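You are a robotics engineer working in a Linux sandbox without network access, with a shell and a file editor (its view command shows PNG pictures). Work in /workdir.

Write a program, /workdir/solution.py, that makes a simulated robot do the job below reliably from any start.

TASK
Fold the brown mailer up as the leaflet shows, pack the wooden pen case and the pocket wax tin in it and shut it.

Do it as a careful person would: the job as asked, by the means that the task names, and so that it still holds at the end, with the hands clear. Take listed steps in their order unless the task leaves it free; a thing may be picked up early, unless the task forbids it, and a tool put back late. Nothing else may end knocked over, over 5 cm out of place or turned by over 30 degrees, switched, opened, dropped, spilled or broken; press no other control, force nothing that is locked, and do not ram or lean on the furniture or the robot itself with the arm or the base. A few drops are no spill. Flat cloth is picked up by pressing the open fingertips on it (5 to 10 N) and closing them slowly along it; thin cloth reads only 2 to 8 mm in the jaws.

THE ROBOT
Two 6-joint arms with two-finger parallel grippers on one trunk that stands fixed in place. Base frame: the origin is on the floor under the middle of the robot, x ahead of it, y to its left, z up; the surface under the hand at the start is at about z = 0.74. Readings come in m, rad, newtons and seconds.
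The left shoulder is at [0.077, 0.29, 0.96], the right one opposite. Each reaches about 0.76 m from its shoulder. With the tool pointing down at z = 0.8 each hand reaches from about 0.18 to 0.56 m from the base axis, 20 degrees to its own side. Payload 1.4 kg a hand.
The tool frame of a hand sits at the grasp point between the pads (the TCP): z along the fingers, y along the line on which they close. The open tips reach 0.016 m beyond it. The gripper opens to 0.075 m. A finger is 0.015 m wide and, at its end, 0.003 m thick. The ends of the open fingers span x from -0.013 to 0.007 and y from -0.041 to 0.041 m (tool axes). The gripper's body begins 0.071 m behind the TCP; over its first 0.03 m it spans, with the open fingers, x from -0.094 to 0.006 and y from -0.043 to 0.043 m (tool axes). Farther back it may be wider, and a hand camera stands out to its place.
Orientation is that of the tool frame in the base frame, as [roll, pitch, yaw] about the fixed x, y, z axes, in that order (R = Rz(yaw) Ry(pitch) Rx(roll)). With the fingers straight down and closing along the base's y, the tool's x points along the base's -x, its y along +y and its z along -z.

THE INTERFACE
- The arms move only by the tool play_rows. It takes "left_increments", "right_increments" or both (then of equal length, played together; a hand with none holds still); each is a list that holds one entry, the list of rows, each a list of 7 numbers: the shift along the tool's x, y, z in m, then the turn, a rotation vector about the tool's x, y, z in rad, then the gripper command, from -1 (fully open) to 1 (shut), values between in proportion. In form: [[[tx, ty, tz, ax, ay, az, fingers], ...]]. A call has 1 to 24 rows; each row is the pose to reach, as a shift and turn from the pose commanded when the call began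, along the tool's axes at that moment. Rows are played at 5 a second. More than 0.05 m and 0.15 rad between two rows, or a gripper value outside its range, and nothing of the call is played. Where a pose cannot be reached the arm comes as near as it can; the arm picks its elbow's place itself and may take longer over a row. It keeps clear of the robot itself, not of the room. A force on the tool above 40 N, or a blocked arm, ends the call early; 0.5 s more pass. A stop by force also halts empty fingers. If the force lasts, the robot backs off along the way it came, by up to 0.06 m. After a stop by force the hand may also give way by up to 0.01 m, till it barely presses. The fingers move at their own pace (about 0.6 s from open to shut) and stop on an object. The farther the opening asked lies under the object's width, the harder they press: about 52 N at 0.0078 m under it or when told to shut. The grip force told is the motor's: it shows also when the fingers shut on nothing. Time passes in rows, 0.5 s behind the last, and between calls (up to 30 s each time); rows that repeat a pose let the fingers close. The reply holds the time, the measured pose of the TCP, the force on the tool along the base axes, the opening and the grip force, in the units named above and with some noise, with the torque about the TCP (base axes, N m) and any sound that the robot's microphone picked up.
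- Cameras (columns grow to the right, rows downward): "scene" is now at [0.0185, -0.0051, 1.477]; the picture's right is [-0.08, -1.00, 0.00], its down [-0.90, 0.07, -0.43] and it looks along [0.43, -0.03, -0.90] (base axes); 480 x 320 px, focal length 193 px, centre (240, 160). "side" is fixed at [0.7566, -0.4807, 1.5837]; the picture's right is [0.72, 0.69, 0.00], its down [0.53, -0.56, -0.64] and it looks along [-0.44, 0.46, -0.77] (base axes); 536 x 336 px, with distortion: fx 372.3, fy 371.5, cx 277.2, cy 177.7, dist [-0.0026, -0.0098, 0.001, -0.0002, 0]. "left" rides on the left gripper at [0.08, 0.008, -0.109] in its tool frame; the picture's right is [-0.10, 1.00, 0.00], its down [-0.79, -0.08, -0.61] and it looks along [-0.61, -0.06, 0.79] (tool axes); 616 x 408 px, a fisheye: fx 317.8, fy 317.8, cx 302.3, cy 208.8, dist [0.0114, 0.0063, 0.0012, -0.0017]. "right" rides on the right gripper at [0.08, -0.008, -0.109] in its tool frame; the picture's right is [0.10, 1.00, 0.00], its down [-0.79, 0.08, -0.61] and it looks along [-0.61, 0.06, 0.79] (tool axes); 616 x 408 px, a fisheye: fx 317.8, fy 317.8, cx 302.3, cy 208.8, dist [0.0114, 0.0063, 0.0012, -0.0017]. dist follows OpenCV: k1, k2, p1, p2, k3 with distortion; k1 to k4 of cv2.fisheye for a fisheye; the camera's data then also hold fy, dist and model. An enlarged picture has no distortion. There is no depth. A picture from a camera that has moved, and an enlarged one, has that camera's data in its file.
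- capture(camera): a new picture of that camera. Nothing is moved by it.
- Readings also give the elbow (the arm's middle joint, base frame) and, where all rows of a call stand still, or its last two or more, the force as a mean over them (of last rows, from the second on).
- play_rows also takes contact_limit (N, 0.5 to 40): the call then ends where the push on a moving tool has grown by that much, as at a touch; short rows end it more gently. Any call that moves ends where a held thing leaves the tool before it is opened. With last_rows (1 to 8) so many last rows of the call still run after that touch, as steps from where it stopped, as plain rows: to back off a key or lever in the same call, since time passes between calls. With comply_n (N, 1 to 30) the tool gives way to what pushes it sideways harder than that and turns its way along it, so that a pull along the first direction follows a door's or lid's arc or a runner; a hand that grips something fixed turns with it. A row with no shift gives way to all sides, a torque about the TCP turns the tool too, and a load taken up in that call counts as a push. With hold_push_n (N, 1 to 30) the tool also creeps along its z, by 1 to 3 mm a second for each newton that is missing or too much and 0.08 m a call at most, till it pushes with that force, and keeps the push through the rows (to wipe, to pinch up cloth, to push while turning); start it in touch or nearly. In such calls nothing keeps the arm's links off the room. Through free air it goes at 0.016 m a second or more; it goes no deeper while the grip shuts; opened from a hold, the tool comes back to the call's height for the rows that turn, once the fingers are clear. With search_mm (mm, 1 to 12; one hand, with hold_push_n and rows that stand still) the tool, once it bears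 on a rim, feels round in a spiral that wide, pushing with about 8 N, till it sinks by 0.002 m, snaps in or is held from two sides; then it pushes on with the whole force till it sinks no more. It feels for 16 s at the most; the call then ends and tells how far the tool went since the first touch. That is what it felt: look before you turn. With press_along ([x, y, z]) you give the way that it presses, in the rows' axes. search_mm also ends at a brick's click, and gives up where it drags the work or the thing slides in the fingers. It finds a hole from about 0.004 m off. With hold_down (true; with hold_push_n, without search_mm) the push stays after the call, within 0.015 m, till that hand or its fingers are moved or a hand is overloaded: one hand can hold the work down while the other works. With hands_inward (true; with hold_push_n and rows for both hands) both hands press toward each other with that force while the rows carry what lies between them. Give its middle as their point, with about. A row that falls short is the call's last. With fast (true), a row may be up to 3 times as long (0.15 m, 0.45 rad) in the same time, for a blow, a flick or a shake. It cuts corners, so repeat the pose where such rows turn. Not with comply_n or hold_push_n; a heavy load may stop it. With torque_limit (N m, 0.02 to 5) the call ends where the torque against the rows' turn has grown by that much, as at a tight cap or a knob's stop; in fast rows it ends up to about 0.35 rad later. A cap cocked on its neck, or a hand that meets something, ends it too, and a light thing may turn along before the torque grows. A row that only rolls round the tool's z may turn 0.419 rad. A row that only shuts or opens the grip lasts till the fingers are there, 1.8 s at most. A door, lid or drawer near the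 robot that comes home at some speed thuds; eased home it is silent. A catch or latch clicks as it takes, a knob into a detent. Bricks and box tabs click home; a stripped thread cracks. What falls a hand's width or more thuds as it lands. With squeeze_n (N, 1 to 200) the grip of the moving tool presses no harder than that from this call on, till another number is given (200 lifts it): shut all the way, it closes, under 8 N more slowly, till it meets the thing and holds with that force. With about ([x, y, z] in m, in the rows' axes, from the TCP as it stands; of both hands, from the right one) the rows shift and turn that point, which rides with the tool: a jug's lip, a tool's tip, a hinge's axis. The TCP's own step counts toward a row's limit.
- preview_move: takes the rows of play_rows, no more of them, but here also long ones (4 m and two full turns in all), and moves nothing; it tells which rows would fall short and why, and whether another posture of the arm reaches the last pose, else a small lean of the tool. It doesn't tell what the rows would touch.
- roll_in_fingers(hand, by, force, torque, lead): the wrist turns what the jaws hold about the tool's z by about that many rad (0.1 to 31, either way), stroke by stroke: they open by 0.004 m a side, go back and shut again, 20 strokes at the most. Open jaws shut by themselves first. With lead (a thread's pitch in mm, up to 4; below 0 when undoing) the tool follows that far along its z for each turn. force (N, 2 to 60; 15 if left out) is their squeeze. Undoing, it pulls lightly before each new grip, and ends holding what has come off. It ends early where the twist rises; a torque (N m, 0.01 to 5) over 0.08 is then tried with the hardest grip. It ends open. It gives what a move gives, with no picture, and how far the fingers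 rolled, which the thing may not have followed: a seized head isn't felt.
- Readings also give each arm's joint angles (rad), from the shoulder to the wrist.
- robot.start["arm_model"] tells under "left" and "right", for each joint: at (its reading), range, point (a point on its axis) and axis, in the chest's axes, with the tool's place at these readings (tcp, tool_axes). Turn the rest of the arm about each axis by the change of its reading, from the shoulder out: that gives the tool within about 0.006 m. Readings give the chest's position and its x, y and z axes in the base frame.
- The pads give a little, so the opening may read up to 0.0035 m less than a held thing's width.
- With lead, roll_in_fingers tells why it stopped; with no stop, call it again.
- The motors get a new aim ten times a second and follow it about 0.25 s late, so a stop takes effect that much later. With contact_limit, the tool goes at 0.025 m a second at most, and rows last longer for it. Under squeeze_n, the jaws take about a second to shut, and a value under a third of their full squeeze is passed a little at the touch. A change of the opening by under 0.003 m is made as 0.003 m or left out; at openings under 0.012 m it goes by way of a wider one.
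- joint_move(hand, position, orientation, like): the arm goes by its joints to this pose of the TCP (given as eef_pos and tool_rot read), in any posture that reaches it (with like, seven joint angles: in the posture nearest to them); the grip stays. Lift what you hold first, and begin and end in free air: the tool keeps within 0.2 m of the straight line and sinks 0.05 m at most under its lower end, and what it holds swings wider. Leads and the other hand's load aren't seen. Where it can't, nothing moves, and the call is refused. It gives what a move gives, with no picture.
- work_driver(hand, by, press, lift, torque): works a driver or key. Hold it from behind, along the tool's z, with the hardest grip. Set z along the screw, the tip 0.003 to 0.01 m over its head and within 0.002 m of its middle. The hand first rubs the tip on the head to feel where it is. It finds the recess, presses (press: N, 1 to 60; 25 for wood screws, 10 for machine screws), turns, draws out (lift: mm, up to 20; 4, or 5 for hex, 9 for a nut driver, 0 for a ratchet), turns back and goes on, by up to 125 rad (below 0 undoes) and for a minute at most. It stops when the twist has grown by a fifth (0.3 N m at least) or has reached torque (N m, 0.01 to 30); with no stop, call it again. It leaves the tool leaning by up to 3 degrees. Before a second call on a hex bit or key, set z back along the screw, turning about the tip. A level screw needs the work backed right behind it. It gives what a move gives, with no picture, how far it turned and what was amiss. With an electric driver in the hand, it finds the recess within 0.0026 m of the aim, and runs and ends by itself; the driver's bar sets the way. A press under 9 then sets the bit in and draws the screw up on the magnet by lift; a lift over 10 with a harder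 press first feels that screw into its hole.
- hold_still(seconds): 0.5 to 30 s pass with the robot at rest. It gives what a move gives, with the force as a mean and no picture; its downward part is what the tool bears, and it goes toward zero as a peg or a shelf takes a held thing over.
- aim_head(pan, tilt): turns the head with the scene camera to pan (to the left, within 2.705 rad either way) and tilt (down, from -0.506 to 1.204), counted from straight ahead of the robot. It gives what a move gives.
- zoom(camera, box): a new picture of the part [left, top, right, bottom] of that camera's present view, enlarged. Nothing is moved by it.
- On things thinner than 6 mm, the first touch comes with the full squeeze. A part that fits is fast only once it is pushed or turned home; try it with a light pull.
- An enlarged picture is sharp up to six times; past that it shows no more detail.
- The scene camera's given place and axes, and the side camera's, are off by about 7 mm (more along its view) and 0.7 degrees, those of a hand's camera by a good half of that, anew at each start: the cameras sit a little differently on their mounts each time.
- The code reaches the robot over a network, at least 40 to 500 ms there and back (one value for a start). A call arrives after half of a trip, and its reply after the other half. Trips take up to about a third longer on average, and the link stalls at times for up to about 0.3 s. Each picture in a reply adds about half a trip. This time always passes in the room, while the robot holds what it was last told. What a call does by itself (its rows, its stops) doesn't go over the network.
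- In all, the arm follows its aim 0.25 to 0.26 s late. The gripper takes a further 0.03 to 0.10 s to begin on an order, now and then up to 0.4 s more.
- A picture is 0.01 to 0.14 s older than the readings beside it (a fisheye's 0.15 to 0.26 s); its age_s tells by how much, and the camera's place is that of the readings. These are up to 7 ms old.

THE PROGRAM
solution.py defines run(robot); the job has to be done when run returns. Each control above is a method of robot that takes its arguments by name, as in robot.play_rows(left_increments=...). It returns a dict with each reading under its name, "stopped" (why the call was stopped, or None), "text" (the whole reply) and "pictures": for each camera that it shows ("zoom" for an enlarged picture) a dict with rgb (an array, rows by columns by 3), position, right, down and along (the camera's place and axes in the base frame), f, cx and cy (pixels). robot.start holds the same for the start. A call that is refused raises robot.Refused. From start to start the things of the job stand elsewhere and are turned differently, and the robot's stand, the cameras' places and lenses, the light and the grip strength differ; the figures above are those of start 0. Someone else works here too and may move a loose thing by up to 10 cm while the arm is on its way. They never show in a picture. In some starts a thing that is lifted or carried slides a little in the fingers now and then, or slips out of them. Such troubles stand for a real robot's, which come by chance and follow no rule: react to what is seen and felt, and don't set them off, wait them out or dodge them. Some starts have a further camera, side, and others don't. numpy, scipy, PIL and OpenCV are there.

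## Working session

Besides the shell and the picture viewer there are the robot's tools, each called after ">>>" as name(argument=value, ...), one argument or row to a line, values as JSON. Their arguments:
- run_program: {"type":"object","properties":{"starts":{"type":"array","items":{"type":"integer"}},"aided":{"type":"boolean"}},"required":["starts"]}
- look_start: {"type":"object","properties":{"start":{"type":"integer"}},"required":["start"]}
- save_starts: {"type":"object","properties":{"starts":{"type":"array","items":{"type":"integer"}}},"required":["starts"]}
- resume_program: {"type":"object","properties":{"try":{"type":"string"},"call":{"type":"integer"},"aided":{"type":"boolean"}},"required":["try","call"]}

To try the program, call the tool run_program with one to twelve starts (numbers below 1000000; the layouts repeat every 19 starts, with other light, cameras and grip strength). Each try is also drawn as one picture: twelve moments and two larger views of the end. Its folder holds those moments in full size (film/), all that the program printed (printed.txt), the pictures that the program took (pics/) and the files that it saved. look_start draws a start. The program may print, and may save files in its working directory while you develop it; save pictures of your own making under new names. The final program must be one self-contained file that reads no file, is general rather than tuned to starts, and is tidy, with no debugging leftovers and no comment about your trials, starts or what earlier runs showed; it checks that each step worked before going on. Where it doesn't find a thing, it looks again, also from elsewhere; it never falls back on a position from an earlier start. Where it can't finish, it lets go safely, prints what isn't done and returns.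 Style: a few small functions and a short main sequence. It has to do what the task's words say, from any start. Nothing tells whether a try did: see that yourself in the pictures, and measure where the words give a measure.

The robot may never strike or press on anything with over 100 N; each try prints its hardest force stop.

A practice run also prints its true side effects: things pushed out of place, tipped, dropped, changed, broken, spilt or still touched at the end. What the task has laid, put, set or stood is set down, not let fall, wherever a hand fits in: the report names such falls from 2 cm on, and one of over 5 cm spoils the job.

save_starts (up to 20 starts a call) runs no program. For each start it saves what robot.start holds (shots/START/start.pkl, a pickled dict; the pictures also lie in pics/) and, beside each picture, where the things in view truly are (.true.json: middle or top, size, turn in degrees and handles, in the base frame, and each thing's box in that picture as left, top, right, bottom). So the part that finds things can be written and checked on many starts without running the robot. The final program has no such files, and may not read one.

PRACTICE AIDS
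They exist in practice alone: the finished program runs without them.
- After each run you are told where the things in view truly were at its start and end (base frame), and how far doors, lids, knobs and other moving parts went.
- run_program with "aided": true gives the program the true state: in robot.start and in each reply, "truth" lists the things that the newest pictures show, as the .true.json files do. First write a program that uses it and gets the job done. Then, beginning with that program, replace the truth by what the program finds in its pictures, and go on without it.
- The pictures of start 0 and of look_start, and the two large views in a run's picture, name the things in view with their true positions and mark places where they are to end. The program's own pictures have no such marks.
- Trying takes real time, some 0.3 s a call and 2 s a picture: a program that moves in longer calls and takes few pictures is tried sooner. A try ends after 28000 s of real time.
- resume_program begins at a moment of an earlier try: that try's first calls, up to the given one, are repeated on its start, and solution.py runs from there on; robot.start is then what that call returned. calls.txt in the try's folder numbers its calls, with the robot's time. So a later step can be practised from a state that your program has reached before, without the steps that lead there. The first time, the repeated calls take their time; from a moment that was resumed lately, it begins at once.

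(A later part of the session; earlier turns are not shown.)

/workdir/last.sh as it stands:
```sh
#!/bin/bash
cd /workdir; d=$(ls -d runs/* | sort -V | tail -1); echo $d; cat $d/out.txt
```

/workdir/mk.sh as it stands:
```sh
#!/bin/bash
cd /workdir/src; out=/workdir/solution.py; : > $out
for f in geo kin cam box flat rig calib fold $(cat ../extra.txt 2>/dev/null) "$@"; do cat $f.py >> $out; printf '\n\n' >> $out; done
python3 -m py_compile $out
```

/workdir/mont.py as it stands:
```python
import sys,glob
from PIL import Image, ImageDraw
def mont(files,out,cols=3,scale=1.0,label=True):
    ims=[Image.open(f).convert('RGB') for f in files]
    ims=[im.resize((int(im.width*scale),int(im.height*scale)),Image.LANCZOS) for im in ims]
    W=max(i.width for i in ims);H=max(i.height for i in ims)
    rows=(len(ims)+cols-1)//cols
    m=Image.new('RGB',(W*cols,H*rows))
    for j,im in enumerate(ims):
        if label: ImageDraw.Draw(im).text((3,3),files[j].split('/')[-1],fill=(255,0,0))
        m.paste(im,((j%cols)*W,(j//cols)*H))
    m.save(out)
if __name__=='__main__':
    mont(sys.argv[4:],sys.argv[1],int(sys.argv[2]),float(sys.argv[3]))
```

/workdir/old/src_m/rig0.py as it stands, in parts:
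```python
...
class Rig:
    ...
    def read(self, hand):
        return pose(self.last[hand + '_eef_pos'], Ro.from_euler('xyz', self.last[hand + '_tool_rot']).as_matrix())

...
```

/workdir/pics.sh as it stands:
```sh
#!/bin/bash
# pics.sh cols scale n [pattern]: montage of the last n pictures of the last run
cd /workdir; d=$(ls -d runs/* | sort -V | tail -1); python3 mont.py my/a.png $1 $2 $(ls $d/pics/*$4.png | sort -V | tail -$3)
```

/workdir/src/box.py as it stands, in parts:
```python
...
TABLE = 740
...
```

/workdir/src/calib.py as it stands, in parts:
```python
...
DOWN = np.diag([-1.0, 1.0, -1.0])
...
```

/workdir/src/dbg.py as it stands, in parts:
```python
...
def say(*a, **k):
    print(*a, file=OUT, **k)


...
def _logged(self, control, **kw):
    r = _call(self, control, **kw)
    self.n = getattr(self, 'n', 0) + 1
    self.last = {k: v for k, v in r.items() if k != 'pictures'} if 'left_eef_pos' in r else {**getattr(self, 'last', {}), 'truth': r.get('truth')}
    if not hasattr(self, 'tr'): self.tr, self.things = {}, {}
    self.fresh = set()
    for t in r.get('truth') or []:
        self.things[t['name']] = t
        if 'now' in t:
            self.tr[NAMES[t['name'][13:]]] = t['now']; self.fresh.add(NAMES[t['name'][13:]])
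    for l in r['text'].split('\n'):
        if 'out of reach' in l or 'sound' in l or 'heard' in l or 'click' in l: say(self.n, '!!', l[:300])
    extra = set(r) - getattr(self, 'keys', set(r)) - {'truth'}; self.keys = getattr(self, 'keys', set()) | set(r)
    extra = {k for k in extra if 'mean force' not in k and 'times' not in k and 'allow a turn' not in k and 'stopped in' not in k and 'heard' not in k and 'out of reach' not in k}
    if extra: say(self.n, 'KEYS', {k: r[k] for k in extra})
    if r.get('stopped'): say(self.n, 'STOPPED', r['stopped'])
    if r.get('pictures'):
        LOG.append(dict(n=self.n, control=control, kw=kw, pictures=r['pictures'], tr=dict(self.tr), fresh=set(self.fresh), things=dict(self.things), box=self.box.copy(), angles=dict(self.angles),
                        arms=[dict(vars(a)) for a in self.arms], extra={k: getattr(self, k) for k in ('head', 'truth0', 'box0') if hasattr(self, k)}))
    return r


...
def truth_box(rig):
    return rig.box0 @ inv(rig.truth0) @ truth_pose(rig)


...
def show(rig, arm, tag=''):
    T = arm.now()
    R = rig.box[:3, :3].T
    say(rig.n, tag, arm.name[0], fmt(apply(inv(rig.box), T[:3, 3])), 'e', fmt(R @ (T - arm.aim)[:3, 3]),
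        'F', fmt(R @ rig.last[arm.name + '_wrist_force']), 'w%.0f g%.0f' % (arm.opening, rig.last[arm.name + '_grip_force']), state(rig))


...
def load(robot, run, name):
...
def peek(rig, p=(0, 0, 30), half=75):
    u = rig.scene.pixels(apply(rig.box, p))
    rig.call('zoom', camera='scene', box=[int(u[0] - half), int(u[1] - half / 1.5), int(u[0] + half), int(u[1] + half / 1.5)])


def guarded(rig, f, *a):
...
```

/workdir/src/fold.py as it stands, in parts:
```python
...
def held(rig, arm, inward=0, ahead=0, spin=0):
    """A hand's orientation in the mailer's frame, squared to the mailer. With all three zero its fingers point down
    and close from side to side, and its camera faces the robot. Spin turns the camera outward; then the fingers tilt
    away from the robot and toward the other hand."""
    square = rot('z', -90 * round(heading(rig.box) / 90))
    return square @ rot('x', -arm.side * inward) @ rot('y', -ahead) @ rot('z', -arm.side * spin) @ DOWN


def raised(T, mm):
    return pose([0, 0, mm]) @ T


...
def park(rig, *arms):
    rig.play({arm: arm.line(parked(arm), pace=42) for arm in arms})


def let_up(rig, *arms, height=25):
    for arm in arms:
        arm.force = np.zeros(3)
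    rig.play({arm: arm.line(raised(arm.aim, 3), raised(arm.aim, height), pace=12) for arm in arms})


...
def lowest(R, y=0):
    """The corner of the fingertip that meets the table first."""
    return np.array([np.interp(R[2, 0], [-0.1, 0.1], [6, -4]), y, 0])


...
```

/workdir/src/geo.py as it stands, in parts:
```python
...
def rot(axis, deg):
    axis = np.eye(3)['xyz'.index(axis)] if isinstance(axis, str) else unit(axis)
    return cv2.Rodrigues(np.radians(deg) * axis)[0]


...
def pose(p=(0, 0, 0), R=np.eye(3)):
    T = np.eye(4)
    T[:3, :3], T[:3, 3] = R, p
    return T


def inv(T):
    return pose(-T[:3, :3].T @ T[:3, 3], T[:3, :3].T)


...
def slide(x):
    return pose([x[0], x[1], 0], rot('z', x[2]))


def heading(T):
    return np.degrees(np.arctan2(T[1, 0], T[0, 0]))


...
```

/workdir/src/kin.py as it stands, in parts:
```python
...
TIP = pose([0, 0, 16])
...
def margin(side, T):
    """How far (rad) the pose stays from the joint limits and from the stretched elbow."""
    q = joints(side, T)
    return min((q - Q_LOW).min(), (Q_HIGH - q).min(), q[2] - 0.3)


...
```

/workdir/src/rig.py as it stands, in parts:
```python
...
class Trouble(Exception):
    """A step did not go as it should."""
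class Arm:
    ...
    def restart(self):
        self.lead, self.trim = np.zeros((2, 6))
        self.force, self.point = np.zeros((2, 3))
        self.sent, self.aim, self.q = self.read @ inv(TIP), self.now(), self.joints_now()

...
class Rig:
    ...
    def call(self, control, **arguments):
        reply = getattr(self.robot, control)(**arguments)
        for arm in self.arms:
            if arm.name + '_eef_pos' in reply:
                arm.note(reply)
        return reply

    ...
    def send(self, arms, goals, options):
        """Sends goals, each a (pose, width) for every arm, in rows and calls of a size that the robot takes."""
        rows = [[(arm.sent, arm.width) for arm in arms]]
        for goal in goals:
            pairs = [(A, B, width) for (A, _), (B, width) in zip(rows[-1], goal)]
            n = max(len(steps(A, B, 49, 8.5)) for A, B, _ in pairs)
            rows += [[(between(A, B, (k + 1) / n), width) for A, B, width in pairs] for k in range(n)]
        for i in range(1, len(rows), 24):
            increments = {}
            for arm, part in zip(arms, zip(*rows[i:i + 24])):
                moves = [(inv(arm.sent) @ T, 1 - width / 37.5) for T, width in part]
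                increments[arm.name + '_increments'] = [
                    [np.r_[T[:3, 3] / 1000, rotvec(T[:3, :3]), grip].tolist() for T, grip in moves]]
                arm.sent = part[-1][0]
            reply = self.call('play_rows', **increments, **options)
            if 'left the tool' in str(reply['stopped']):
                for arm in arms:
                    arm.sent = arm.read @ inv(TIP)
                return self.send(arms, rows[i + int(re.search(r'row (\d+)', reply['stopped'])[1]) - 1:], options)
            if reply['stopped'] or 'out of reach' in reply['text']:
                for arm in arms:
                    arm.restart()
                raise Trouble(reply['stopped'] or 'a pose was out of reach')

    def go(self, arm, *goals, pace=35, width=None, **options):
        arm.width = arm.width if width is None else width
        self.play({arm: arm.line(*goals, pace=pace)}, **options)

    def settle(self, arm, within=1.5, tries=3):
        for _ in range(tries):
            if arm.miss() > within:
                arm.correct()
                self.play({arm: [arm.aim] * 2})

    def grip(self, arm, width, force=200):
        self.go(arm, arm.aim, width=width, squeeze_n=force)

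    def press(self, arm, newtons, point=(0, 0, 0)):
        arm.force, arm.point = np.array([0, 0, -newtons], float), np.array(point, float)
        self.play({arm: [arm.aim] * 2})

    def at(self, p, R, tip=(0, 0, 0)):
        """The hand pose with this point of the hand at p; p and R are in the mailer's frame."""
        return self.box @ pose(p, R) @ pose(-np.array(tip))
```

```bash
cd /workdir; ./last.sh; ./pics.sh 1 1.5 1
```

```text
runs/048_start1
316 down r 83,-3,37 e -1,-4,-6 F 1,1,4 w66 g0 ri=26 rt=98 ro=88 box+2,+1,-0
317 down r 79,-2,22 e -3,-3,-4 F -1,1,4 w51 g2 ri=37 box+2,+1,-0
318 down r 88,-2,14 e 1,-3,-2 F 0,0,4 w35 g1 ri=56 box+2,+1,-0
319 low r 88,-3,8 e 1,-3,-3 F 0,2,4 w32 g2 ri=60 box+2,+1,+1
320 STOPPED stopped in row 1 (right hand): the held thing left the tool; the commanded pose is now the measured one
321 eased r 96,-1,10 e -1,-1,-1 F -3,2,-3 w18 g4 ri=98 rt=74 box+1,+1,+1 tilt1
STATE low call 321
322 pinched r 98,-1,10 e 1,-1,-1 F -4,4,0 w8 g42 ri=110 rt=70 ro=90 box+0,+1,+1 tilt1
323 light r 99,-1,10 e 1,-1,-1 F -3,4,0 w8 g41  box+0,+1,+1 tilt1
324 press r 100,-3,6 e 2,-3,-5 F 0,-1,11 w8 g41  box+0,+1,+1
325 press r 100,-4,6 e 3,-4,-5 F -2,1,17 w8 g41  box+0,+1,+1
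326 press r 101,-7,4 e 4,-7,-7 F 1,-1,24 w8 g41  box+0,+1,+1
327 press r 103,-9,0 e 5,-9,-11 F 1,-1,27 w8 g41  box+0,+1,+1
328 eased r 98,0,9 e 1,0,-2 F 1,-2,-4 w8 g41  box+1,+2,+1
329 open r 98,6,14 e 1,6,3 F 0,0,-3 w36 g0  box+1,+2,+1
330 away r 101,5,84 e 3,5,3 F 1,0,-3 w36 g0  box+1,+2,+1
STATE rolled call 330
336 top r 95,4,62 e 0,-1,-5 F -2,0,8 w0 g44  box+1,+1,+1
337 top r 93,3,54 e -2,-3,-13 F -3,-1,12 w0 g44  box+1,+1,+1
338 away r 90,5,140 e -5,0,3 F 0,0,-3 w0 g44  box+2,+1,+1
ri=108 li=87 rfe=90 rt=70 lt=92 lfe=90 ro=90 lo=90 rbe=90 lbe~90 front=90 back~91 lid~-22 tuck~16 box+16,+34,+3
STATE end call 343
```

View /workdir/runs/048_start1/film.png

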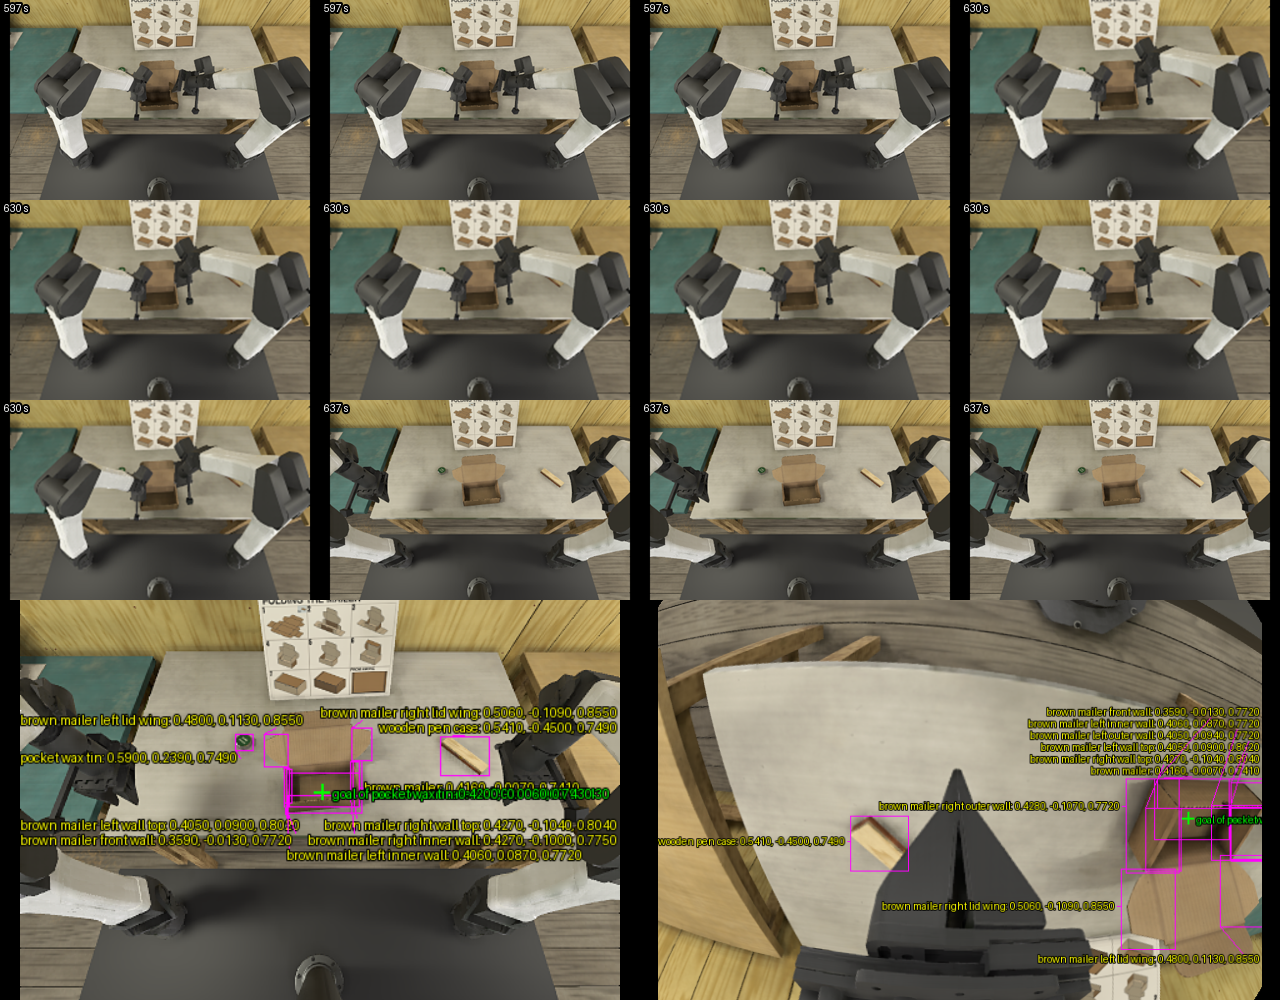

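```bash
cd /workdir; cat runs/048_start1/printed.txt | tail; tail -8 runs/048_start1/calls.txt; ls runs/048_start1/film
```

```text
336 626.0 s play_rows
337 627.1 s play_rows
338 629.6 s play_rows
339 630.9 s play_rows
340 631.9 s play_rows
341 634.1 s play_rows
342 636.6 s play_rows
343 636.8 s zoom
00_597s.png
01_597s.png
02_597s.png
03_630s.png
04_630s.png
05_630s.png
06_630s.png
07_630s.png
08_630s.png
09_637s.png
10_637s.png
11_637s.png
```

```bash
cd /workdir; cat > src/e10.py <<'E'
def main(rig):
    L, arm = rig.arms
    R = held(rig, arm, 0, 10, 90)
    tip = np.array([1, 0, 0])
    rig.go(arm, rig.at([94 * arm.u, 0, 110], R, tip), rig.at([94 * arm.u, 0, 76], R, tip), width=0, squeeze_n=200)
    rig.settle(arm, 1); show(rig, arm, 'over')
    rig.go(arm, rig.at([94 * arm.u, 0, 65], R, tip), pace=5)
    for newtons in (6, 12, 18, 24):
        rig.press(arm, newtons, tip); show(rig, arm, 'top')
    let_up(rig, arm, height=70); show(rig, arm, 'away')
    rig.press(L, 0); show(rig, L, 'eased')
    rig.grip(L, 40); show(rig, L, 'open')
    let_up(rig, L, height=70); show(rig, L, 'up')
    park(rig, L); show(rig, L)
    park(rig, arm); peek(rig, half=60)


def run(robot):
    guarded(load(robot, 48, 'rolled'), main)
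E
./mk.sh dbg e10
```

```text
(no output)
```

>>> resume_program(
  try="runs/048_start1",
  call=330,
  aided=true,
)

```text
start 1: the program ran to its end; ended at 623 s after 1 calls; force stops 0; side effects: order box left side is still touched; order box left inner is still touched; picture: runs/049_start1/film.png
truly, at the start (base frame, m): brown mailer middle [0.46, -0.001, 0.741], turned -90.0 degrees; wooden pen case middle [0.541, -0.45, 0.749], turned -139.0 degrees; brown mailer inside top [0.464, -0.001, 0.743], turned -90.0 degrees; pocket wax tin middle [0.59, 0.239, 0.749], turned 50.0 degrees; brown mailer left inner wall middle [0.46, 0.197, 0.741], turned to 0.0 degrees (shut 90.0, open 0.0); brown mailer left wall top middle [0.46, 0.164, 0.741], turned to 0.0 degrees (shut 90.0, open 0.0); brown mailer left front ear middle [0.373, 0.121, 0.741], turned to -0.0 degrees (shut 90.0, open 0.0); brown mailer right inner wall middle [0.46, -0.2, 0.741], turned to 0.0 degrees (shut 90.0, open 0.0); brown mailer left outer wall middle [0.46, 0.13, 0.741], turned to -0.0 degrees (shut 90.0, open 0.0)
truly, at the end (base frame, m): brown mailer middle [0.383, 0.006, 0.742], turned -86.0 degrees; wooden pen case middle [0.541, -0.45, 0.749], turned -139.0 degrees; brown mailer inside top [0.387, 0.006, 0.743], turned -86.0 degrees; pocket wax tin middle [0.59, 0.239, 0.749], turned 50.0 degrees; brown mailer left outer wall middle [0.376, 0.107, 0.772], turned to 89.6 degrees (shut 90.0, open 0.0); brown mailer left inner wall middle [0.376, 0.1, 0.772], turned to 87.1 degrees (shut 90.0, open 0.0); brown mailer left front ear middle [0.344, 0.101, 0.771], turned to 89.5 degrees (shut 90.0, open 0.0); brown mailer left wall top middle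 [0.376, 0.104, 0.802], turned to 93.3 degrees (shut 90.0, open 0.0); brown mailer right wall top middle [0.389, -0.091, 0.804], turned to 69.5 degrees (shut 90.0, open 0.0); brown mailer right lid wing middle [0.467, -0.1, 0.856], turned to -1.3 degrees (shut 90.0, open 0.0); brown mailer right inner wall middle [0.389, -0.087, 0.775], turned to 109.0 degrees (shut 90.0, open 0.0); brown mailer right outer wall middle [0.389, -0.095, 0.773], turned to 89.9 degrees (shut 90.0, open 0.0); brown mailer right front ear middle [0.357, -0.093, 0.771], turned to 89.6 degrees (shut 90.0, open 0.0); brown mailer right back ear middle [0.421, -0.089, 0.771], turned to 89.6 degrees (shut 90.0, open 0.0); brown mailer front wall middle [0.326, 0.002, 0.772], turned to 90.3 degrees (shut 90.0, open 0.0); brown mailer left lid wing middle [0.451, 0.123, 0.856], turned to 1.3 degrees (shut 90.0, open 0.0)
truly, parts that move: brown mailer left inner wall turns from 90 (shut) to 0 (open) degrees: 0 at the start, 0 to 87.3 on the way, 87.1 at the end; brown mailer left wall top turns from 90 (shut) to 0 (open) degrees: 0 at the start, 0 to 93.4 on the way, 93.3 at the end; brown mailer left front ear turns from 90 (shut) to 0 (open) degrees: -0 at the start, -0 to 89.8 on the way, 89.5 at the end; brown mailer right inner wall turns from 90 (shut) to 0 (open) degrees: 0 at the start, 0 to 109.8 on the way, 109 at the end; brown mailer left outer wall turns from 90 (shut) to 0 (open) degrees: -0 at the start, -0 to 90.3 on the way, 89.6 at the end; brown mailer right wall top turns from 90 (shut) to 0 (open) degrees: 95 at the start, 69.5 to 98.2 on the way, 69.5 at the end; brown mailer right outer wall turns from 90 (shut) to 0 (open) degrees: 86.7 at the start, 86.7 to 90 on the way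, 89.9 at the end; brown mailer right front ear turns from 90 (shut) to 0 (open) degrees: 89.3 at the start, 89.3 to 89.6 on the way, 89.6 at the end
```

```bash
cd /workdir; ./last.sh; ./pics.sh 1 1.5 1
```

```text
runs/049_start1
331 !! right hand out of reach, approached as far as the arm can: row 15 (row 15: the arm would meet the other arm; short by 0.026 m and 0.0 rad)
TROUBLE a pose was out of reach
ri=109 li=87 rfe=90 rt=70 lt=93 lfe=90 ro=90 lo=90 rbe=90 lbe~90 front=90 back~90 lid~-21 tuck~16 box+1,+2,+1
STATE end call 331ls: cannot access 'runs/049_start1/pics/*.png': No such file or directory
Traceback (most recent call last):
  File "/workdir/mont.py", line 14, in <module>
    mont(sys.argv[4:],sys.argv[1],int(sys.argv[2]),float(sys.argv[3]))
    ~~~~^^^^^^^^^^^^^^^^^^^^^^^^^^^^^^^^^^^^^^^^^^^^^^^^^^^^^^^^^^^^^^
  File "/workdir/mont.py", line 6, in mont
    W=max(i.width for i in ims);H=max(i.height for i in ims)
ValueError: max() iterable argument is empty
```

```bash
cd /workdir; cat > src/e10.py <<'E'
def main(rig):
    L, arm = rig.arms
    rig.press(L, 0); show(rig, L, 'eased')
    rig.grip(L, 40); show(rig, L, 'open')
    let_up(rig, L, height=70); show(rig, L, 'up')
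    park(rig, L); show(rig, L)
    R = held(rig, arm, 0, 10, 90)
    tip = np.array([1, 0, 0])
    rig.go(arm, rig.at([94 * arm.u, 0, 110], R, tip), rig.at([94 * arm.u, 0, 76], R, tip), width=0, squeeze_n=200)
    rig.settle(arm, 1); show(rig, arm, 'over')
    rig.go(arm, rig.at([94 * arm.u, 0, 65], R, tip), pace=5)
    for newtons in (6, 12, 18, 24):
        rig.press(arm, newtons, tip); show(rig, arm, 'top')
    let_up(rig, arm, height=70); show(rig, arm, 'away')
    park(rig, arm); peek(rig, half=60)


def run(robot):
    guarded(load(robot, 48, 'rolled'), main)
E
./mk.sh dbg e10
```

```text
(no output)
```

>>> resume_program(
  try="runs/048_start1",
  call=330,
  aided=true,
)

```text
start 1: the program ran to its end; ended at 645 s after 16 calls; force stops 0; side effects: none; picture: runs/050_start1/film.png
truly, at the start (base frame, m): brown mailer middle [0.46, -0.001, 0.741], turned -90.0 degrees; wooden pen case middle [0.541, -0.45, 0.749], turned -139.0 degrees; brown mailer inside top [0.464, -0.001, 0.743], turned -90.0 degrees; pocket wax tin middle [0.59, 0.239, 0.749], turned 50.0 degrees; brown mailer left inner wall middle [0.46, 0.197, 0.741], turned to 0.0 degrees (shut 90.0, open 0.0); brown mailer left wall top middle [0.46, 0.164, 0.741], turned to 0.0 degrees (shut 90.0, open 0.0); brown mailer left front ear middle [0.373, 0.121, 0.741], turned to -0.0 degrees (shut 90.0, open 0.0); brown mailer right inner wall middle [0.46, -0.2, 0.741], turned to 0.0 degrees (shut 90.0, open 0.0); brown mailer left outer wall middle [0.46, 0.13, 0.741], turned to -0.0 degrees (shut 90.0, open 0.0)
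truly, at the end (base frame, m): brown mailer middle [0.431, 0.005, 0.741], turned -93.0 degrees; wooden pen case middle [0.541, -0.45, 0.749], turned -139.0 degrees; brown mailer inside top [0.434, 0.005, 0.743], turned -93.0 degrees; pocket wax tin middle [0.59, 0.239, 0.749], turned 50.0 degrees; brown mailer right wall top middle [0.424, -0.133, 0.792], turned to 48.6 degrees (shut 90.0, open 0.0); brown mailer right inner wall middle [0.425, -0.104, 0.804], turned to 64.5 degrees (shut 90.0, open 0.0); brown mailer right outer wall middle [0.425, -0.115, 0.765], turned to 51.0 degrees (shut 90.0, open 0.0); brown mailer right front ear middle [0.394, -0.092, 0.771], turned to 86.9 degrees (shut 90.0, open 0.0); brown mailer right lid wing middle [0.503, -0.111, 0.855], turned to -1.2 degrees (shut 90.0, open 0.0); brown mailer left wall top middle [0.435, 0.103, 0.802], turned to 92.0 degrees (shut 90.0, open 0.0); brown mailer left front ear middle [0.403, 0.104, 0.771], turned to 89.5 degrees (shut 90.0, open 0.0); brown mailer left outer wall middle [0.435, 0.106, 0.772], turned to 89.6 degrees (shut 90.0, open 0.0); brown mailer left lid wing middle [0.513, 0.113, 0.855], turned to 1.3 degrees (shut 90.0, open 0.0); brown mailer left inner wall middle [0.435, 0.099, 0.772], turned to 87.3 degrees (shut 90.0, open 0.0); brown mailer front wall middle [0.373, 0.008, 0.772], turned to 90.3 degrees (shut 90.0, open 0.0)
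truly, parts that move: brown mailer left inner wall turns from 90 (shut) to 0 (open) degrees: 0 at the start, 0 to 87.3 on the way, 87.3 at the end; brown mailer left wall top turns from 90 (shut) to 0 (open) degrees: 0 at the start, 0 to 93.3 on the way, 92 at the end; brown mailer left front ear turns from 90 (shut) to 0 (open) degrees: -0 at the start, -0 to 89.5 on the way, 89.5 at the end; brown mailer right inner wall turns from 90 (shut) to 0 (open) degrees: 0 at the start, 0 to 109.1 on the way, 64.5 at the end; brown mailer left outer wall turns from 90 (shut) to 0 (open) degrees: -0 at the start, -0 to 89.6 on the way, 89.6 at the end; brown mailer right wall top turns from 90 (shut) to 0 (open) degrees: 69.5 at the start, 42.6 to 69.5 on the way, 48.6 at the end; brown mailer right outer wall turns from 90 (shut) to 0 (open) degrees: 89.9 at the start, 50.8 to 89.9 on the way, 51 at the end; brown mailer right front ear turns from 90 (shut) to 0 (open) degrees: 89.6 at the start, 86.9 to 89.6 on the way, 86.9 at the end
```

```bash
cd /workdir; ./last.sh; ./pics.sh 1 1.5 1
```

```text
runs/050_start1
331 eased l -85,19,65 e 13,24,30 F -1,0,-2 w9 g28  box+15,+32,+1 tilt7
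332 open l -84,20,66 e 13,25,31 F -1,0,-2 w40 g0 ri=64 rfe=87 rt=53 ro=52 box+5,+50,-6
333 up l -91,13,133 e 7,18,28 F -2,0,-3 w40 g0  box+5,+50,-6
334  l -409,-76,191 e -7,11,1 F 0,-3,-3 w40 g0 lid=-22 box+5,+50,-6
338 over r 93,2,75 e 0,2,-1 F -1,1,2 w0 g44  box+5,+50,-6
340 top r 92,1,65 e -1,1,0 F 2,2,9 w0 g44 rt=55 box+5,+50,-6
341 top r 92,1,64 e -1,1,-1 F 2,0,15 w0 g44 ri=70 rt=51 box+5,+50,-6
342 top r 93,0,63 e 0,0,-2 F 1,0,20 w0 g44 ri=74 rt=46 box+5,+50,-6
343 top r 95,-3,59 e 2,-3,-6 F 2,1,27 w0 g44 ri=78 rfe=89 rt=43 box+5,+50,-6
344 away r 94,3,137 e 1,3,2 F 1,1,-3 w0 g44 ri=64 rfe=87 rt=49 box+5,+50,-6
ri=64 li=87 rfe=87 rt=49 lt=92 lfe=90 ro=51 lo=90 rbe~90 lbe~90 front=90 back~90 lid~-22 tuck~16 box+5,+50,-6
STATE end call 346
```

```bash
cd /workdir; python3 - <<'E'
s=open('src/rig.py').read()
old=s[s.index("            if 'left the tool' in"):s.index("    def go(self")]
new='''            if 'left the tool' in str(reply['stopped']):
                idle = [(arm, arm.sent) for arm in self.arms if arm not in arms]
                for arm in self.arms:
                    arm.sent = arm.read @ inv(TIP)
                for arm, T in idle:
                    self.send([arm], [[(T, arm.width)]], {})
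                return self.send(arms, rows[i + int(re.search(r'row (\\d+)', reply['stopped'])[1]) - 1:], options)
            if reply['stopped'] or 'out of reach' in reply['text']:
                for arm in self.arms if reply['stopped'] else arms:
                    arm.restart()
                raise Trouble(reply['stopped'] or 'a pose was out of reach')

'''
s=s.replace(old,new)
open('src/rig.py','w').write(s)
E
cat > src/e10.py <<'E'
def main(rig):
    L, arm = rig.arms
    L.restart(); L.width = 0
    rig.press(L, 6); show(rig, L, 'clamp')
    rig.grip(arm, 0, 45); show(rig, arm, 'pinched')
    rig.grip(arm, 35); show(rig, arm, 'open')
    let_up(rig, arm, height=70); show(rig, arm, 'away')
    R = held(rig, arm, 20, 10, 90)
    tip = lowest(R)
    rig.go(arm, rig.at([92 * arm.u, 0, 90], R, tip), rig.at([92 * arm.u, 0, 76], R, tip), width=0, squeeze_n=200)
    rig.settle(arm, 1); show(rig, arm, 'over')
    rig.go(arm, rig.at([92 * arm.u, 0, 65], R, tip), pace=5)
    for newtons in (6, 12, 18, 24):
        rig.press(arm, newtons, tip); show(rig, arm, 'top')
    let_up(rig, arm, height=70); show(rig, arm, 'away')
    rig.press(L, 0); show(rig, L, 'eased')
    rig.grip(L, 40); show(rig, L, 'open')
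    let_up(rig, L, height=70); show(rig, L, 'up')
    park(rig, L, arm); peek(rig, half=60)


def run(robot):
    guarded(load(robot, 48, 'low'), main)
E
./mk.sh dbg e10
```

```text
(no output)
```

>>> resume_program(
  try="runs/048_start1",
  call=321,
  aided=true,
)

```text
start 1: the program ran to its end; ended at 638 s after 19 calls; force stops 0; side effects: none; picture: runs/051_start1/film.png
truly, at the start (base frame, m): brown mailer middle [0.46, -0.001, 0.741], turned -90.0 degrees; wooden pen case middle [0.541, -0.45, 0.749], turned -139.0 degrees; brown mailer inside top [0.464, -0.001, 0.743], turned -90.0 degrees; pocket wax tin middle [0.59, 0.239, 0.749], turned 50.0 degrees; brown mailer left inner wall middle [0.46, 0.197, 0.741], turned to 0.0 degrees (shut 90.0, open 0.0); brown mailer left wall top middle [0.46, 0.164, 0.741], turned to 0.0 degrees (shut 90.0, open 0.0); brown mailer left front ear middle [0.373, 0.121, 0.741], turned to -0.0 degrees (shut 90.0, open 0.0); brown mailer right inner wall middle [0.46, -0.2, 0.741], turned to 0.0 degrees (shut 90.0, open 0.0); brown mailer left outer wall middle [0.46, 0.13, 0.741], turned to -0.0 degrees (shut 90.0, open 0.0)
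truly, at the end (base frame, m): brown mailer middle [0.387, 0.004, 0.741], turned -86.0 degrees; wooden pen case middle [0.541, -0.45, 0.749], turned -139.0 degrees; brown mailer inside top [0.391, 0.005, 0.743], turned -86.0 degrees; pocket wax tin middle [0.59, 0.239, 0.749], turned 50.0 degrees; brown mailer left lid wing middle [0.456, 0.121, 0.856], turned to 1.3 degrees (shut 90.0, open 0.0); brown mailer left wall top middle [0.381, 0.102, 0.802], turned to 92.1 degrees (shut 90.0, open 0.0); brown mailer right wall top middle [0.393, -0.093, 0.803], turned to 83.6 degrees (shut 90.0, open 0.0); brown mailer right front ear middle [0.361, -0.095, 0.771], turned to 89.5 degrees (shut 90.0, open 0.0); brown mailer left front ear middle [0.349, 0.1, 0.771], turned to 89.5 degrees (shut 90.0, open 0.0); brown mailer right lid wing middle [0.471, -0.103, 0.855], turned to -1.3 degrees (shut 90.0, open 0.0); brown mailer left outer wall middle [0.38, 0.105, 0.772], turned to 89.6 degrees (shut 90.0, open 0.0); brown mailer right outer wall middle [0.393, -0.096, 0.772], turned to 89.6 degrees (shut 90.0, open 0.0); brown mailer left inner wall middle [0.381, 0.098, 0.772], turned to 87.2 degrees (shut 90.0, open 0.0); brown mailer right inner wall middle [0.392, -0.089, 0.773], turned to 95.7 degrees (shut 90.0, open 0.0); brown mailer right back ear middle [0.424, -0.091, 0.77], turned to 89.5 degrees (shut 90.0, open 0.0); brown mailer front wall middle [0.329, 0.001, 0.772], turned to 90.3 degrees (shut 90.0, open 0.0)
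truly, parts that move: brown mailer left inner wall turns from 90 (shut) to 0 (open) degrees: 0 at the start, 0 to 87.3 on the way, 87.2 at the end; brown mailer left wall top turns from 90 (shut) to 0 (open) degrees: 0 at the start, 0 to 93.4 on the way, 92.1 at the end; brown mailer left front ear turns from 90 (shut) to 0 (open) degrees: -0 at the start, -0 to 89.8 on the way, 89.5 at the end; brown mailer right inner wall turns from 90 (shut) to 0 (open) degrees: 0 at the start, 0 to 103.6 on the way, 95.7 at the end; brown mailer left outer wall turns from 90 (shut) to 0 (open) degrees: -0 at the start, -0 to 90.3 on the way, 89.6 at the end; brown mailer right wall top turns from 90 (shut) to 0 (open) degrees: 95 at the start, 74.2 to 98.2 on the way, 83.6 at the end; brown mailer right outer wall turns from 90 (shut) to 0 (open) degrees: 86.7 at the start, 86.7 to 89.8 on the way, 89.6 at the end; brown mailer right front ear turns from 90 (shut) to 0 (open) degrees: 89.3 at the start, 89.3 to 89.5 on the way, 89.5 at the end
```

```bash
cd /workdir; ./last.sh; ./pics.sh 1 1.5 1
```

```text
runs/051_start1
322 clamp l -97,-10,28 e 0,-1,-1 F 0,0,10 w9 g28  box+1,+1,+1 tilt1
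323 pinched r 99,-1,10 e 1,-1,-1 F -3,5,0 w9 g41 ri=104 rt=77 box+1,+1,+1 tilt1
324 open r 99,-1,10 e 2,-1,-1 F -1,-1,0 w35 g0 ri=101 rt=78 box+1,+1,+1
325 away r 96,2,83 e -1,2,2 F 0,0,-3 w35 g0  box+1,+1,+1
329 over r 85,3,81 e -1,3,3 F -1,1,-3 w0 g44 ri=99 rt=80 box+1,+1,+1
331 !! heard: click, click
331 top r 86,-4,60 e 0,-4,-7 F 0,2,3 w0 g44  box+1,+1,+1
332 top r 84,-11,50 e -3,-11,-17 F -1,2,6 w0 g44 ri=98 rt=82 box+1,+1,+1
333 top r 82,-17,40 e -5,-17,-27 F -2,2,8 w0 g44  box+1,+1,+1
334 top r 80,-26,29 e -7,-26,-38 F -5,2,7 w0 g44 ri=96 rt=84 box+3,+1,-0
335 away r 84,1,139 e -2,1,2 F -1,-1,-2 w0 g44  box+3,+1,-0
336 eased l -95,-4,31 e 2,5,2 F -1,-1,-2 w9 g28  box+3,+6,+1 tilt1
337 open l -95,-3,32 e 2,5,2 F -1,-1,-3 w40 g0  box+3,+6,+1
338 up l -99,-6,100 e -1,2,1 F -1,0,-2 w40 g0  box+3,+6,+1
ri=96 li=87 rfe=90 rt=84 lt=92 lfe=90 ro=90 lo=90 rbe=90 lbe~90 front=90 back~90 lid~-21 tuck~16 box+3,+6,+1
STATE end call 340
```

```bash
cd /workdir
cat > src/pack.py <<'E'
# ---------------------------------------------------------------- the pen case and the tin

def grasp(item, turn, lean, tilt=0):
    """A hand pose round an item's middle, in the item's frame: leaning about the closing line, tilted across it."""
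    R = rot('z', turn) @ rot('x', tilt) @ rot('y', -lean) @ DOWN
    return pose([0, 0, 5], R) @ pose([-4, 0, -5 * np.sin(np.radians(lean))])


def move_item(rig, arm, item, goal, grip, width):
    A, B = item @ grip, goal @ grip
    rig.go(arm, raised(A, 130), raised(A, 40), width=75)
    rig.settle(arm, 2)
    rig.go(arm, A, pace=12)
    rig.settle(arm, 2); show(rig, arm, 'round')
    rig.grip(arm, 0, 25); show(rig, arm, 'gripped')
    rig.go(arm, raised(A, 10), raised(A, 110), raised(B, 110), raised(B, 75)); show(rig, arm, 'over')
    rig.settle(arm, 2)
    rig.go(arm, raised(B, 6), pace=15)
    rig.settle(arm, 2)
    rig.go(arm, B, pace=4); show(rig, arm, 'down')
    rig.grip(arm, width + 12); show(rig, arm, 'open')
    rig.go(arm, raised(B, 30), pace=10)
E
cat > src/e10.py <<'E'
def item(rig, name):
    t = rig.things[name]
    return rig.box0 @ inv(rig.truth0) @ pose([t['centre'][0] * 1000, t['centre'][1] * 1000, TABLE], rot('z', t['yaw']))


def tell(rig, name):
    T = inv(truth_box(rig)) @ item(rig, name)
    say(name, T[:2, 3], heading(T), rig.things[name]['tilt'], rig.things[name]['centre'][2])


def main(rig):
    L, R = rig.arms
    rig.call('capture', camera='scene')
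    rig.box = truth_box(rig)
    case, tin = item(rig, 'wooden pen case'), item(rig, 'pocket wax tin')
    goal = rig.box @ pose([0, 8, 3], rot('z', 180))
    best = max((min(margin(R.side, case @ rot4 @ grasp(None, 0, lean)), margin(R.side, goal @ grasp(None, 0, lean))), lean, k) for lean in (10, 20, 30) for k, rot4 in enumerate((slide([0, 0, 0]), slide([0, 0, 180]))))
    say(best)
    move_item(rig, R, case @ slide([0, 0, 180 * best[2]]), goal, grasp(None, 0, best[1]), 36)
    Rr = held(rig, R, 15, 5, 90)
    rig.go(R, rig.at([0, -24, 35], Rr), width=0)
    rig.go(R, rig.at([0, -24, 10], Rr), pace=12); rig.settle(R, 2)
    rig.go(R, rig.at([0, 15, 10], Rr), pace=5); show(rig, R, 'pushed')
    rig.settle(R, 2); show(rig, R, 'pushed')
    rig.go(R, rig.at([0, 0, 12], Rr), rig.at([0, -5, 140], Rr))
    park(rig, R); peek(rig, half=60); tell(rig, 'wooden pen case')
    rig.box = truth_box(rig)
    goal = rig.box @ pose([-30, -12, 3], rot('z', 90))
    tin = pose(tin[:3, 3], rot('z', -7))
    move_item(rig, L, tin, goal, grasp(None, 0, 20), 51)
    rig.go(L, raised(L.aim, 110))
    park(rig, L); peek(rig, half=60); tell(rig, 'wooden pen case'); tell(rig, 'pocket wax tin')


def run(robot):
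    guarded(load(robot, 51, 'end'), main)
E
echo pack > extra.txt; ./mk.sh dbg e10
```

```text
(no output)
```

>>> resume_program(
  try="runs/051_start1",
  call=340,
  aided=true,
)

```text
start 1: the program ran to its end; ended at 712 s after 50 calls; force stops 0; side effects: none; picture: runs/052_start1/film.png
truly, at the start (base frame, m): brown mailer middle [0.46, -0.001, 0.741], turned -90.0 degrees; wooden pen case middle [0.541, -0.45, 0.749], turned -139.0 degrees; brown mailer inside top [0.464, -0.001, 0.743], turned -90.0 degrees; pocket wax tin middle [0.59, 0.239, 0.749], turned 50.0 degrees; brown mailer left inner wall middle [0.46, 0.197, 0.741], turned to 0.0 degrees (shut 90.0, open 0.0); brown mailer left wall top middle [0.46, 0.164, 0.741], turned to 0.0 degrees (shut 90.0, open 0.0); brown mailer left front ear middle [0.373, 0.121, 0.741], turned to -0.0 degrees (shut 90.0, open 0.0); brown mailer right inner wall middle [0.46, -0.2, 0.741], turned to 0.0 degrees (shut 90.0, open 0.0); brown mailer left outer wall middle [0.46, 0.13, 0.741], turned to -0.0 degrees (shut 90.0, open 0.0)
truly, at the end (base frame, m): brown mailer middle [0.32, -0.15, 0.741], turned -61.0 degrees; wooden pen case middle [0.353, -0.15, 0.752], turned -67.0 degrees; brown mailer inside top [0.324, -0.148, 0.743], turned -61.0 degrees; pocket wax tin middle [0.382, 0.04, 0.749], turned 67.0 degrees; brown mailer right wall top middle [0.368, -0.236, 0.803], turned to 83.9 degrees (shut 90.0, open 0.0); brown mailer right outer wall middle [0.37, -0.238, 0.772], turned to 89.6 degrees (shut 90.0, open 0.0); brown mailer right inner wall middle [0.366, -0.232, 0.773], turned to 95.4 degrees (shut 90.0, open 0.0); brown mailer right lid wing middle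 [0.442, -0.21, 0.855], turned to -1.0 degrees (shut 90.0, open 0.0); brown mailer front wall middle [0.27, -0.179, 0.772], turned to 90.2 degrees (shut 90.0, open 0.0); brown mailer lid middle [0.387, -0.113, 0.855], turned to -22.2 degrees (shut 90.0, open 0.0); brown mailer tuck flap middle [0.406, -0.102, 0.934], turned to 16.7 degrees (shut 90.0, open 0.0); brown mailer back wall middle [0.37, -0.123, 0.772], turned to 91.2 degrees (shut 90.0, open 0.0); brown mailer left wall top middle [0.272, -0.065, 0.802], turned to 91.8 degrees (shut 90.0, open 0.0); brown mailer left front ear middle [0.244, -0.081, 0.771], turned to 89.5 degrees (shut 90.0, open 0.0); brown mailer left inner wall middle [0.274, -0.069, 0.772], turned to 87.5 degrees (shut 90.0, open 0.0); brown mailer left outer wall middle [0.271, -0.062, 0.772], turned to 89.6 degrees (shut 90.0, open 0.0)
truly, parts that move: brown mailer left inner wall turns from 90 (shut) to 0 (open) degrees: 0 at the start, 0 to 87.5 on the way, 87.5 at the end; brown mailer left wall top turns from 90 (shut) to 0 (open) degrees: 0 at the start, 0 to 93.4 on the way, 91.8 at the end; brown mailer left front ear turns from 90 (shut) to 0 (open) degrees: -0 at the start, -0 to 89.7 on the way, 89.5 at the end; brown mailer right inner wall turns from 90 (shut) to 0 (open) degrees: 0 at the start, 0 to 103.6 on the way, 95.4 at the end; brown mailer left outer wall turns from 90 (shut) to 0 (open) degrees: -0 at the start, -0 to 90.2 on the way, 89.6 at the end; brown mailer right outer wall turns from 90 (shut) to 0 (open) degrees: 89.3 at the start, 89.3 to 89.8 on the way, 89.6 at the end; brown mailer right front ear turns from 90 (shut) to 0 (open) degrees: 89.5 at the start, 89.5 to 89.5 on the way, 89.5 at the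 end; brown mailer right wall top turns from 90 (shut) to 0 (open) degrees: 74.2 at the start, 74.2 to 83.9 on the way, 83.9 at the end
```

```bash
cd /workdir; ./last.sh; ./pics.sh 2 1.3 2
```

```text
runs/052_start1
341 KEYS {'taken': ''}
(np.float64(0.8952181530499226), 30, 1)
347 round r 462,123,9 e 0,-1,0 F -5,-7,1 w75 g0  box+0,+0,-0
348 gripped r 462,124,10 e 0,0,1 F -2,-4,2 w36 g21  box+0,+0,-0
349 over r 0,3,83 e 2,-5,-4 F 0,0,0 w36 g21  box-16,+6,+7
356 down r 2,9,13 e 4,1,1 F -2,1,4 w36 g23  box-8,+6,+7
357 open r 1,13,14 e 3,5,1 F -1,0,3 w48 g0  box-8,+6,+7
364 pushed r -3,11,13 e -3,-4,3 F 4,-7,1 w0 g43  box-7,+8,+7
365 pushed r 0,16,11 e 0,1,1 F 4,-7,2 w0 g44  box-7,+8,+7
wooden pen case [15.5 27.5] -7.999999999999998 0 0.752
376 round l -183,236,6 e 2,-3,-2 F 1,0,-2 w75 g0  box+0,+0,-0
377 gripped l -183,235,6 e 1,-3,-2 F 1,3,0 w49 g21  box+0,+0,-0
378 over l -27,0,93 e 3,9,7 F -8,4,19 w49 g21  box+138,-97,+15
385 down l -31,-8,9 e -1,1,-2 F 1,0,2 w49 g21 lid=-25 box+145,-103,+18
386 open l -30,-7,8 e 0,1,-3 F 3,0,2 w63 g0  box+145,-103,+18
wooden pen case [16.  28.9] -6.00000000000002 0 0.752
pocket wax tin [-136.1  146.3] 128.0 0 0.749
ri=95 li=88 rfe=90 rt=84 lt=92 lfe=90 ro=90 lo~90 rbe~90 lbe~90 front=90 back=91 lid=-22 tuck=17 box+145,-104,+18
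STATE end call 390
```

View /workdir/my/a.png

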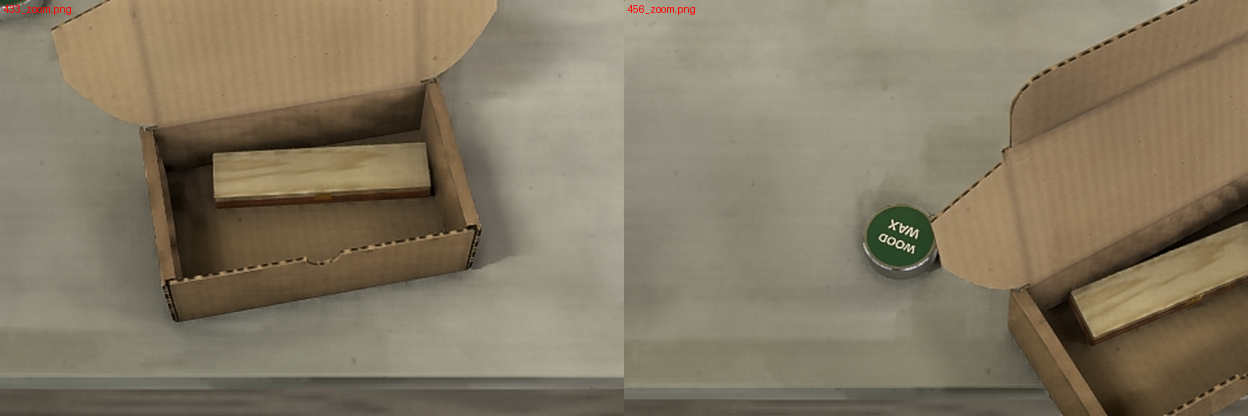

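```bash
cd /workdir; python3 - <<'E'
s=open('src/pack.py').read()
s=s.replace("rig.go(arm, raised(A, 10), raised(A, 110), raised(B, 110), raised(B, 75))","rig.go(arm, raised(A, 10), raised(A, 35), pose(rig.box[:3, :3] @ [250 * arm.u, -25, 75]) @ B, pose(rig.box[:3, 1] * -15) @ raised(B, 80), raised(B, 75))")
open('src/pack.py','w').write(s)
s=open('src/e10.py').read()
s=s.replace("    park(rig, R); peek(rig, half=60); tell(rig, 'wooden pen case')\n    rig.box","    park(rig, R); tell(rig, 'wooden pen case')\n    rig.box")
open('src/e10.py','w').write(s)
E
./mk.sh dbg e10; sed -i "s/ and 'heard' not in k/ and 'taken' not in k and 'heard' not in k/" src/dbg.py
```

```text
(no output)
```

>>> resume_program(
  try="runs/051_start1",
  call=340,
  aided=true,
)

```text
start 1: the program ran to its end; ended at 713 s after 50 calls; force stops 0; side effects: none; picture: runs/053_start1/film.png
truly, at the start (base frame, m): brown mailer middle [0.46, -0.001, 0.741], turned -90.0 degrees; wooden pen case middle [0.541, -0.45, 0.749], turned -139.0 degrees; brown mailer inside top [0.464, -0.001, 0.743], turned -90.0 degrees; pocket wax tin middle [0.59, 0.239, 0.749], turned 50.0 degrees; brown mailer left inner wall middle [0.46, 0.197, 0.741], turned to 0.0 degrees (shut 90.0, open 0.0); brown mailer left wall top middle [0.46, 0.164, 0.741], turned to 0.0 degrees (shut 90.0, open 0.0); brown mailer left front ear middle [0.373, 0.121, 0.741], turned to -0.0 degrees (shut 90.0, open 0.0); brown mailer right inner wall middle [0.46, -0.2, 0.741], turned to 0.0 degrees (shut 90.0, open 0.0); brown mailer left outer wall middle [0.46, 0.13, 0.741], turned to -0.0 degrees (shut 90.0, open 0.0)
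truly, at the end (base frame, m): brown mailer middle [0.388, 0.004, 0.741], turned -86.0 degrees; wooden pen case middle [0.425, 0.005, 0.752], turned -85.0 degrees; brown mailer inside top [0.392, 0.005, 0.743], turned -86.0 degrees; pocket wax tin middle [0.378, 0.031, 0.752], turned 61.0 degrees; brown mailer left lid wing middle [0.458, 0.121, 0.855], turned to 1.3 degrees (shut 90.0, open 0.0); brown mailer left wall top middle [0.382, 0.102, 0.802], turned to 92.1 degrees (shut 90.0, open 0.0); brown mailer right wall top middle [0.395, -0.093, 0.803], turned to 83.6 degrees (shut 90.0, open 0.0); brown mailer left outer wall middle [0.381, 0.105, 0.772], turned to 89.6 degrees (shut 90.0, open 0.0); brown mailer right lid wing middle [0.474, -0.102, 0.855], turned to -1.3 degrees (shut 90.0, open 0.0); brown mailer left inner wall middle [0.382, 0.098, 0.772], turned to 87.2 degrees (shut 90.0, open 0.0); brown mailer right outer wall middle [0.395, -0.096, 0.772], turned to 89.6 degrees (shut 90.0, open 0.0); brown mailer right inner wall middle [0.394, -0.089, 0.773], turned to 95.7 degrees (shut 90.0, open 0.0); brown mailer front wall middle [0.331, 0.001, 0.772], turned to 90.3 degrees (shut 90.0, open 0.0); brown mailer lid middle [0.466, 0.01, 0.855], turned to -22.0 degrees (shut 90.0, open 0.0); brown mailer tuck flap middle [0.489, 0.011, 0.933], turned to 16.2 degrees (shut 90.0, open 0.0)
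truly, parts that move: brown mailer left inner wall turns from 90 (shut) to 0 (open) degrees: 0 at the start, 0 to 87.2 on the way, 87.2 at the end; brown mailer left wall top turns from 90 (shut) to 0 (open) degrees: 0 at the start, 0 to 92.1 on the way, 92.1 at the end; brown mailer left front ear turns from 90 (shut) to 0 (open) degrees: -0 at the start, -0 to -0 on the way, -0 at the end; brown mailer right inner wall turns from 90 (shut) to 0 (open) degrees: 0 at the start, 0 to 95.7 on the way, 95.7 at the end; brown mailer left outer wall turns from 90 (shut) to 0 (open) degrees: -0 at the start, -0 to 89.6 on the way, 89.6 at the end; brown mailer left lid wing turns from 90 (shut) to 0 (open) degrees: 1.3 at the start, 1.3 to 1.3 on the way, 1.3 at the end; brown mailer right wall top turns from 90 (shut) to 0 (open) degrees: 83.6 at the start, 83.6 to 83.6 on the way, 83.6 at the end; brown mailer right lid wing turns from 90 (shut) to 0 (open) degrees: -1.3 at the start, -1.3 to -1.3 on the way, -1.3 at the end
```

```bash
cd /workdir; ./last.sh; ./pics.sh 2 1.3 1
```

```text
runs/053_start1
341 KEYS {'taken': ''}
(np.float64(0.8952181530499226), 30, 1)
349 round r 462,125,8 e 0,2,-1 F 2,5,-2 w75 g0  box+0,+0,-0
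350 gripped r 462,126,9 e 0,2,-1 F 2,4,0 w36 g21  box+0,+0,-0
351 over r -2,6,84 e 1,-2,-3 F 1,-6,-1 w36 g22  box+0,+0,-0
359 down r -5,7,12 e -3,-1,0 F 1,1,2 w36 g22  box+0,+0,-0
360 open r -6,6,12 e -3,-2,0 F -1,-1,2 w48 g0  box+0,+0,-0
364 pushed r -1,12,13 e -1,-3,3 F 3,-7,1 w0 g28  box+0,+1,-0
367 pushed r -1,16,10 e -1,1,0 F 5,-6,1 w0 g29  box+0,+1,-0
wooden pen case [ 1.6 37. ] 1.0000000000000007 0 0.752
375 round l -219,221,8 e 1,0,0 F 0,-8,2 w75 g0  box+0,+0,-0
376 gripped l -219,219,7 e 1,-2,-1 F 0,-4,2 w49 g21  box+0,+0,-0
377 over l -26,-11,84 e 4,-2,-2 F -4,-4,0 w49 g21  box+0,+0,-0
385 down l -29,-7,15 e 1,2,4 F -1,0,5 w49 g21  box+0,+0,-0
386 open l -30,-8,9 e 0,1,-2 F 1,-1,3 w63 g0  box+0,+0,-0
wooden pen case [ 1.6 37. ] 1.0000000000000007 0 0.752
pocket wax tin [-27.6  -8.1] 147.00000000000003 0 0.752
ri=96 li=87 rfe~90 rt=84 lt=92 lfe~90 ro=90 lo=90 rbe~90 lbe~90 front=90 back~90 lid=-22 tuck=16 box+0,+0,-0
STATE end call 390
```

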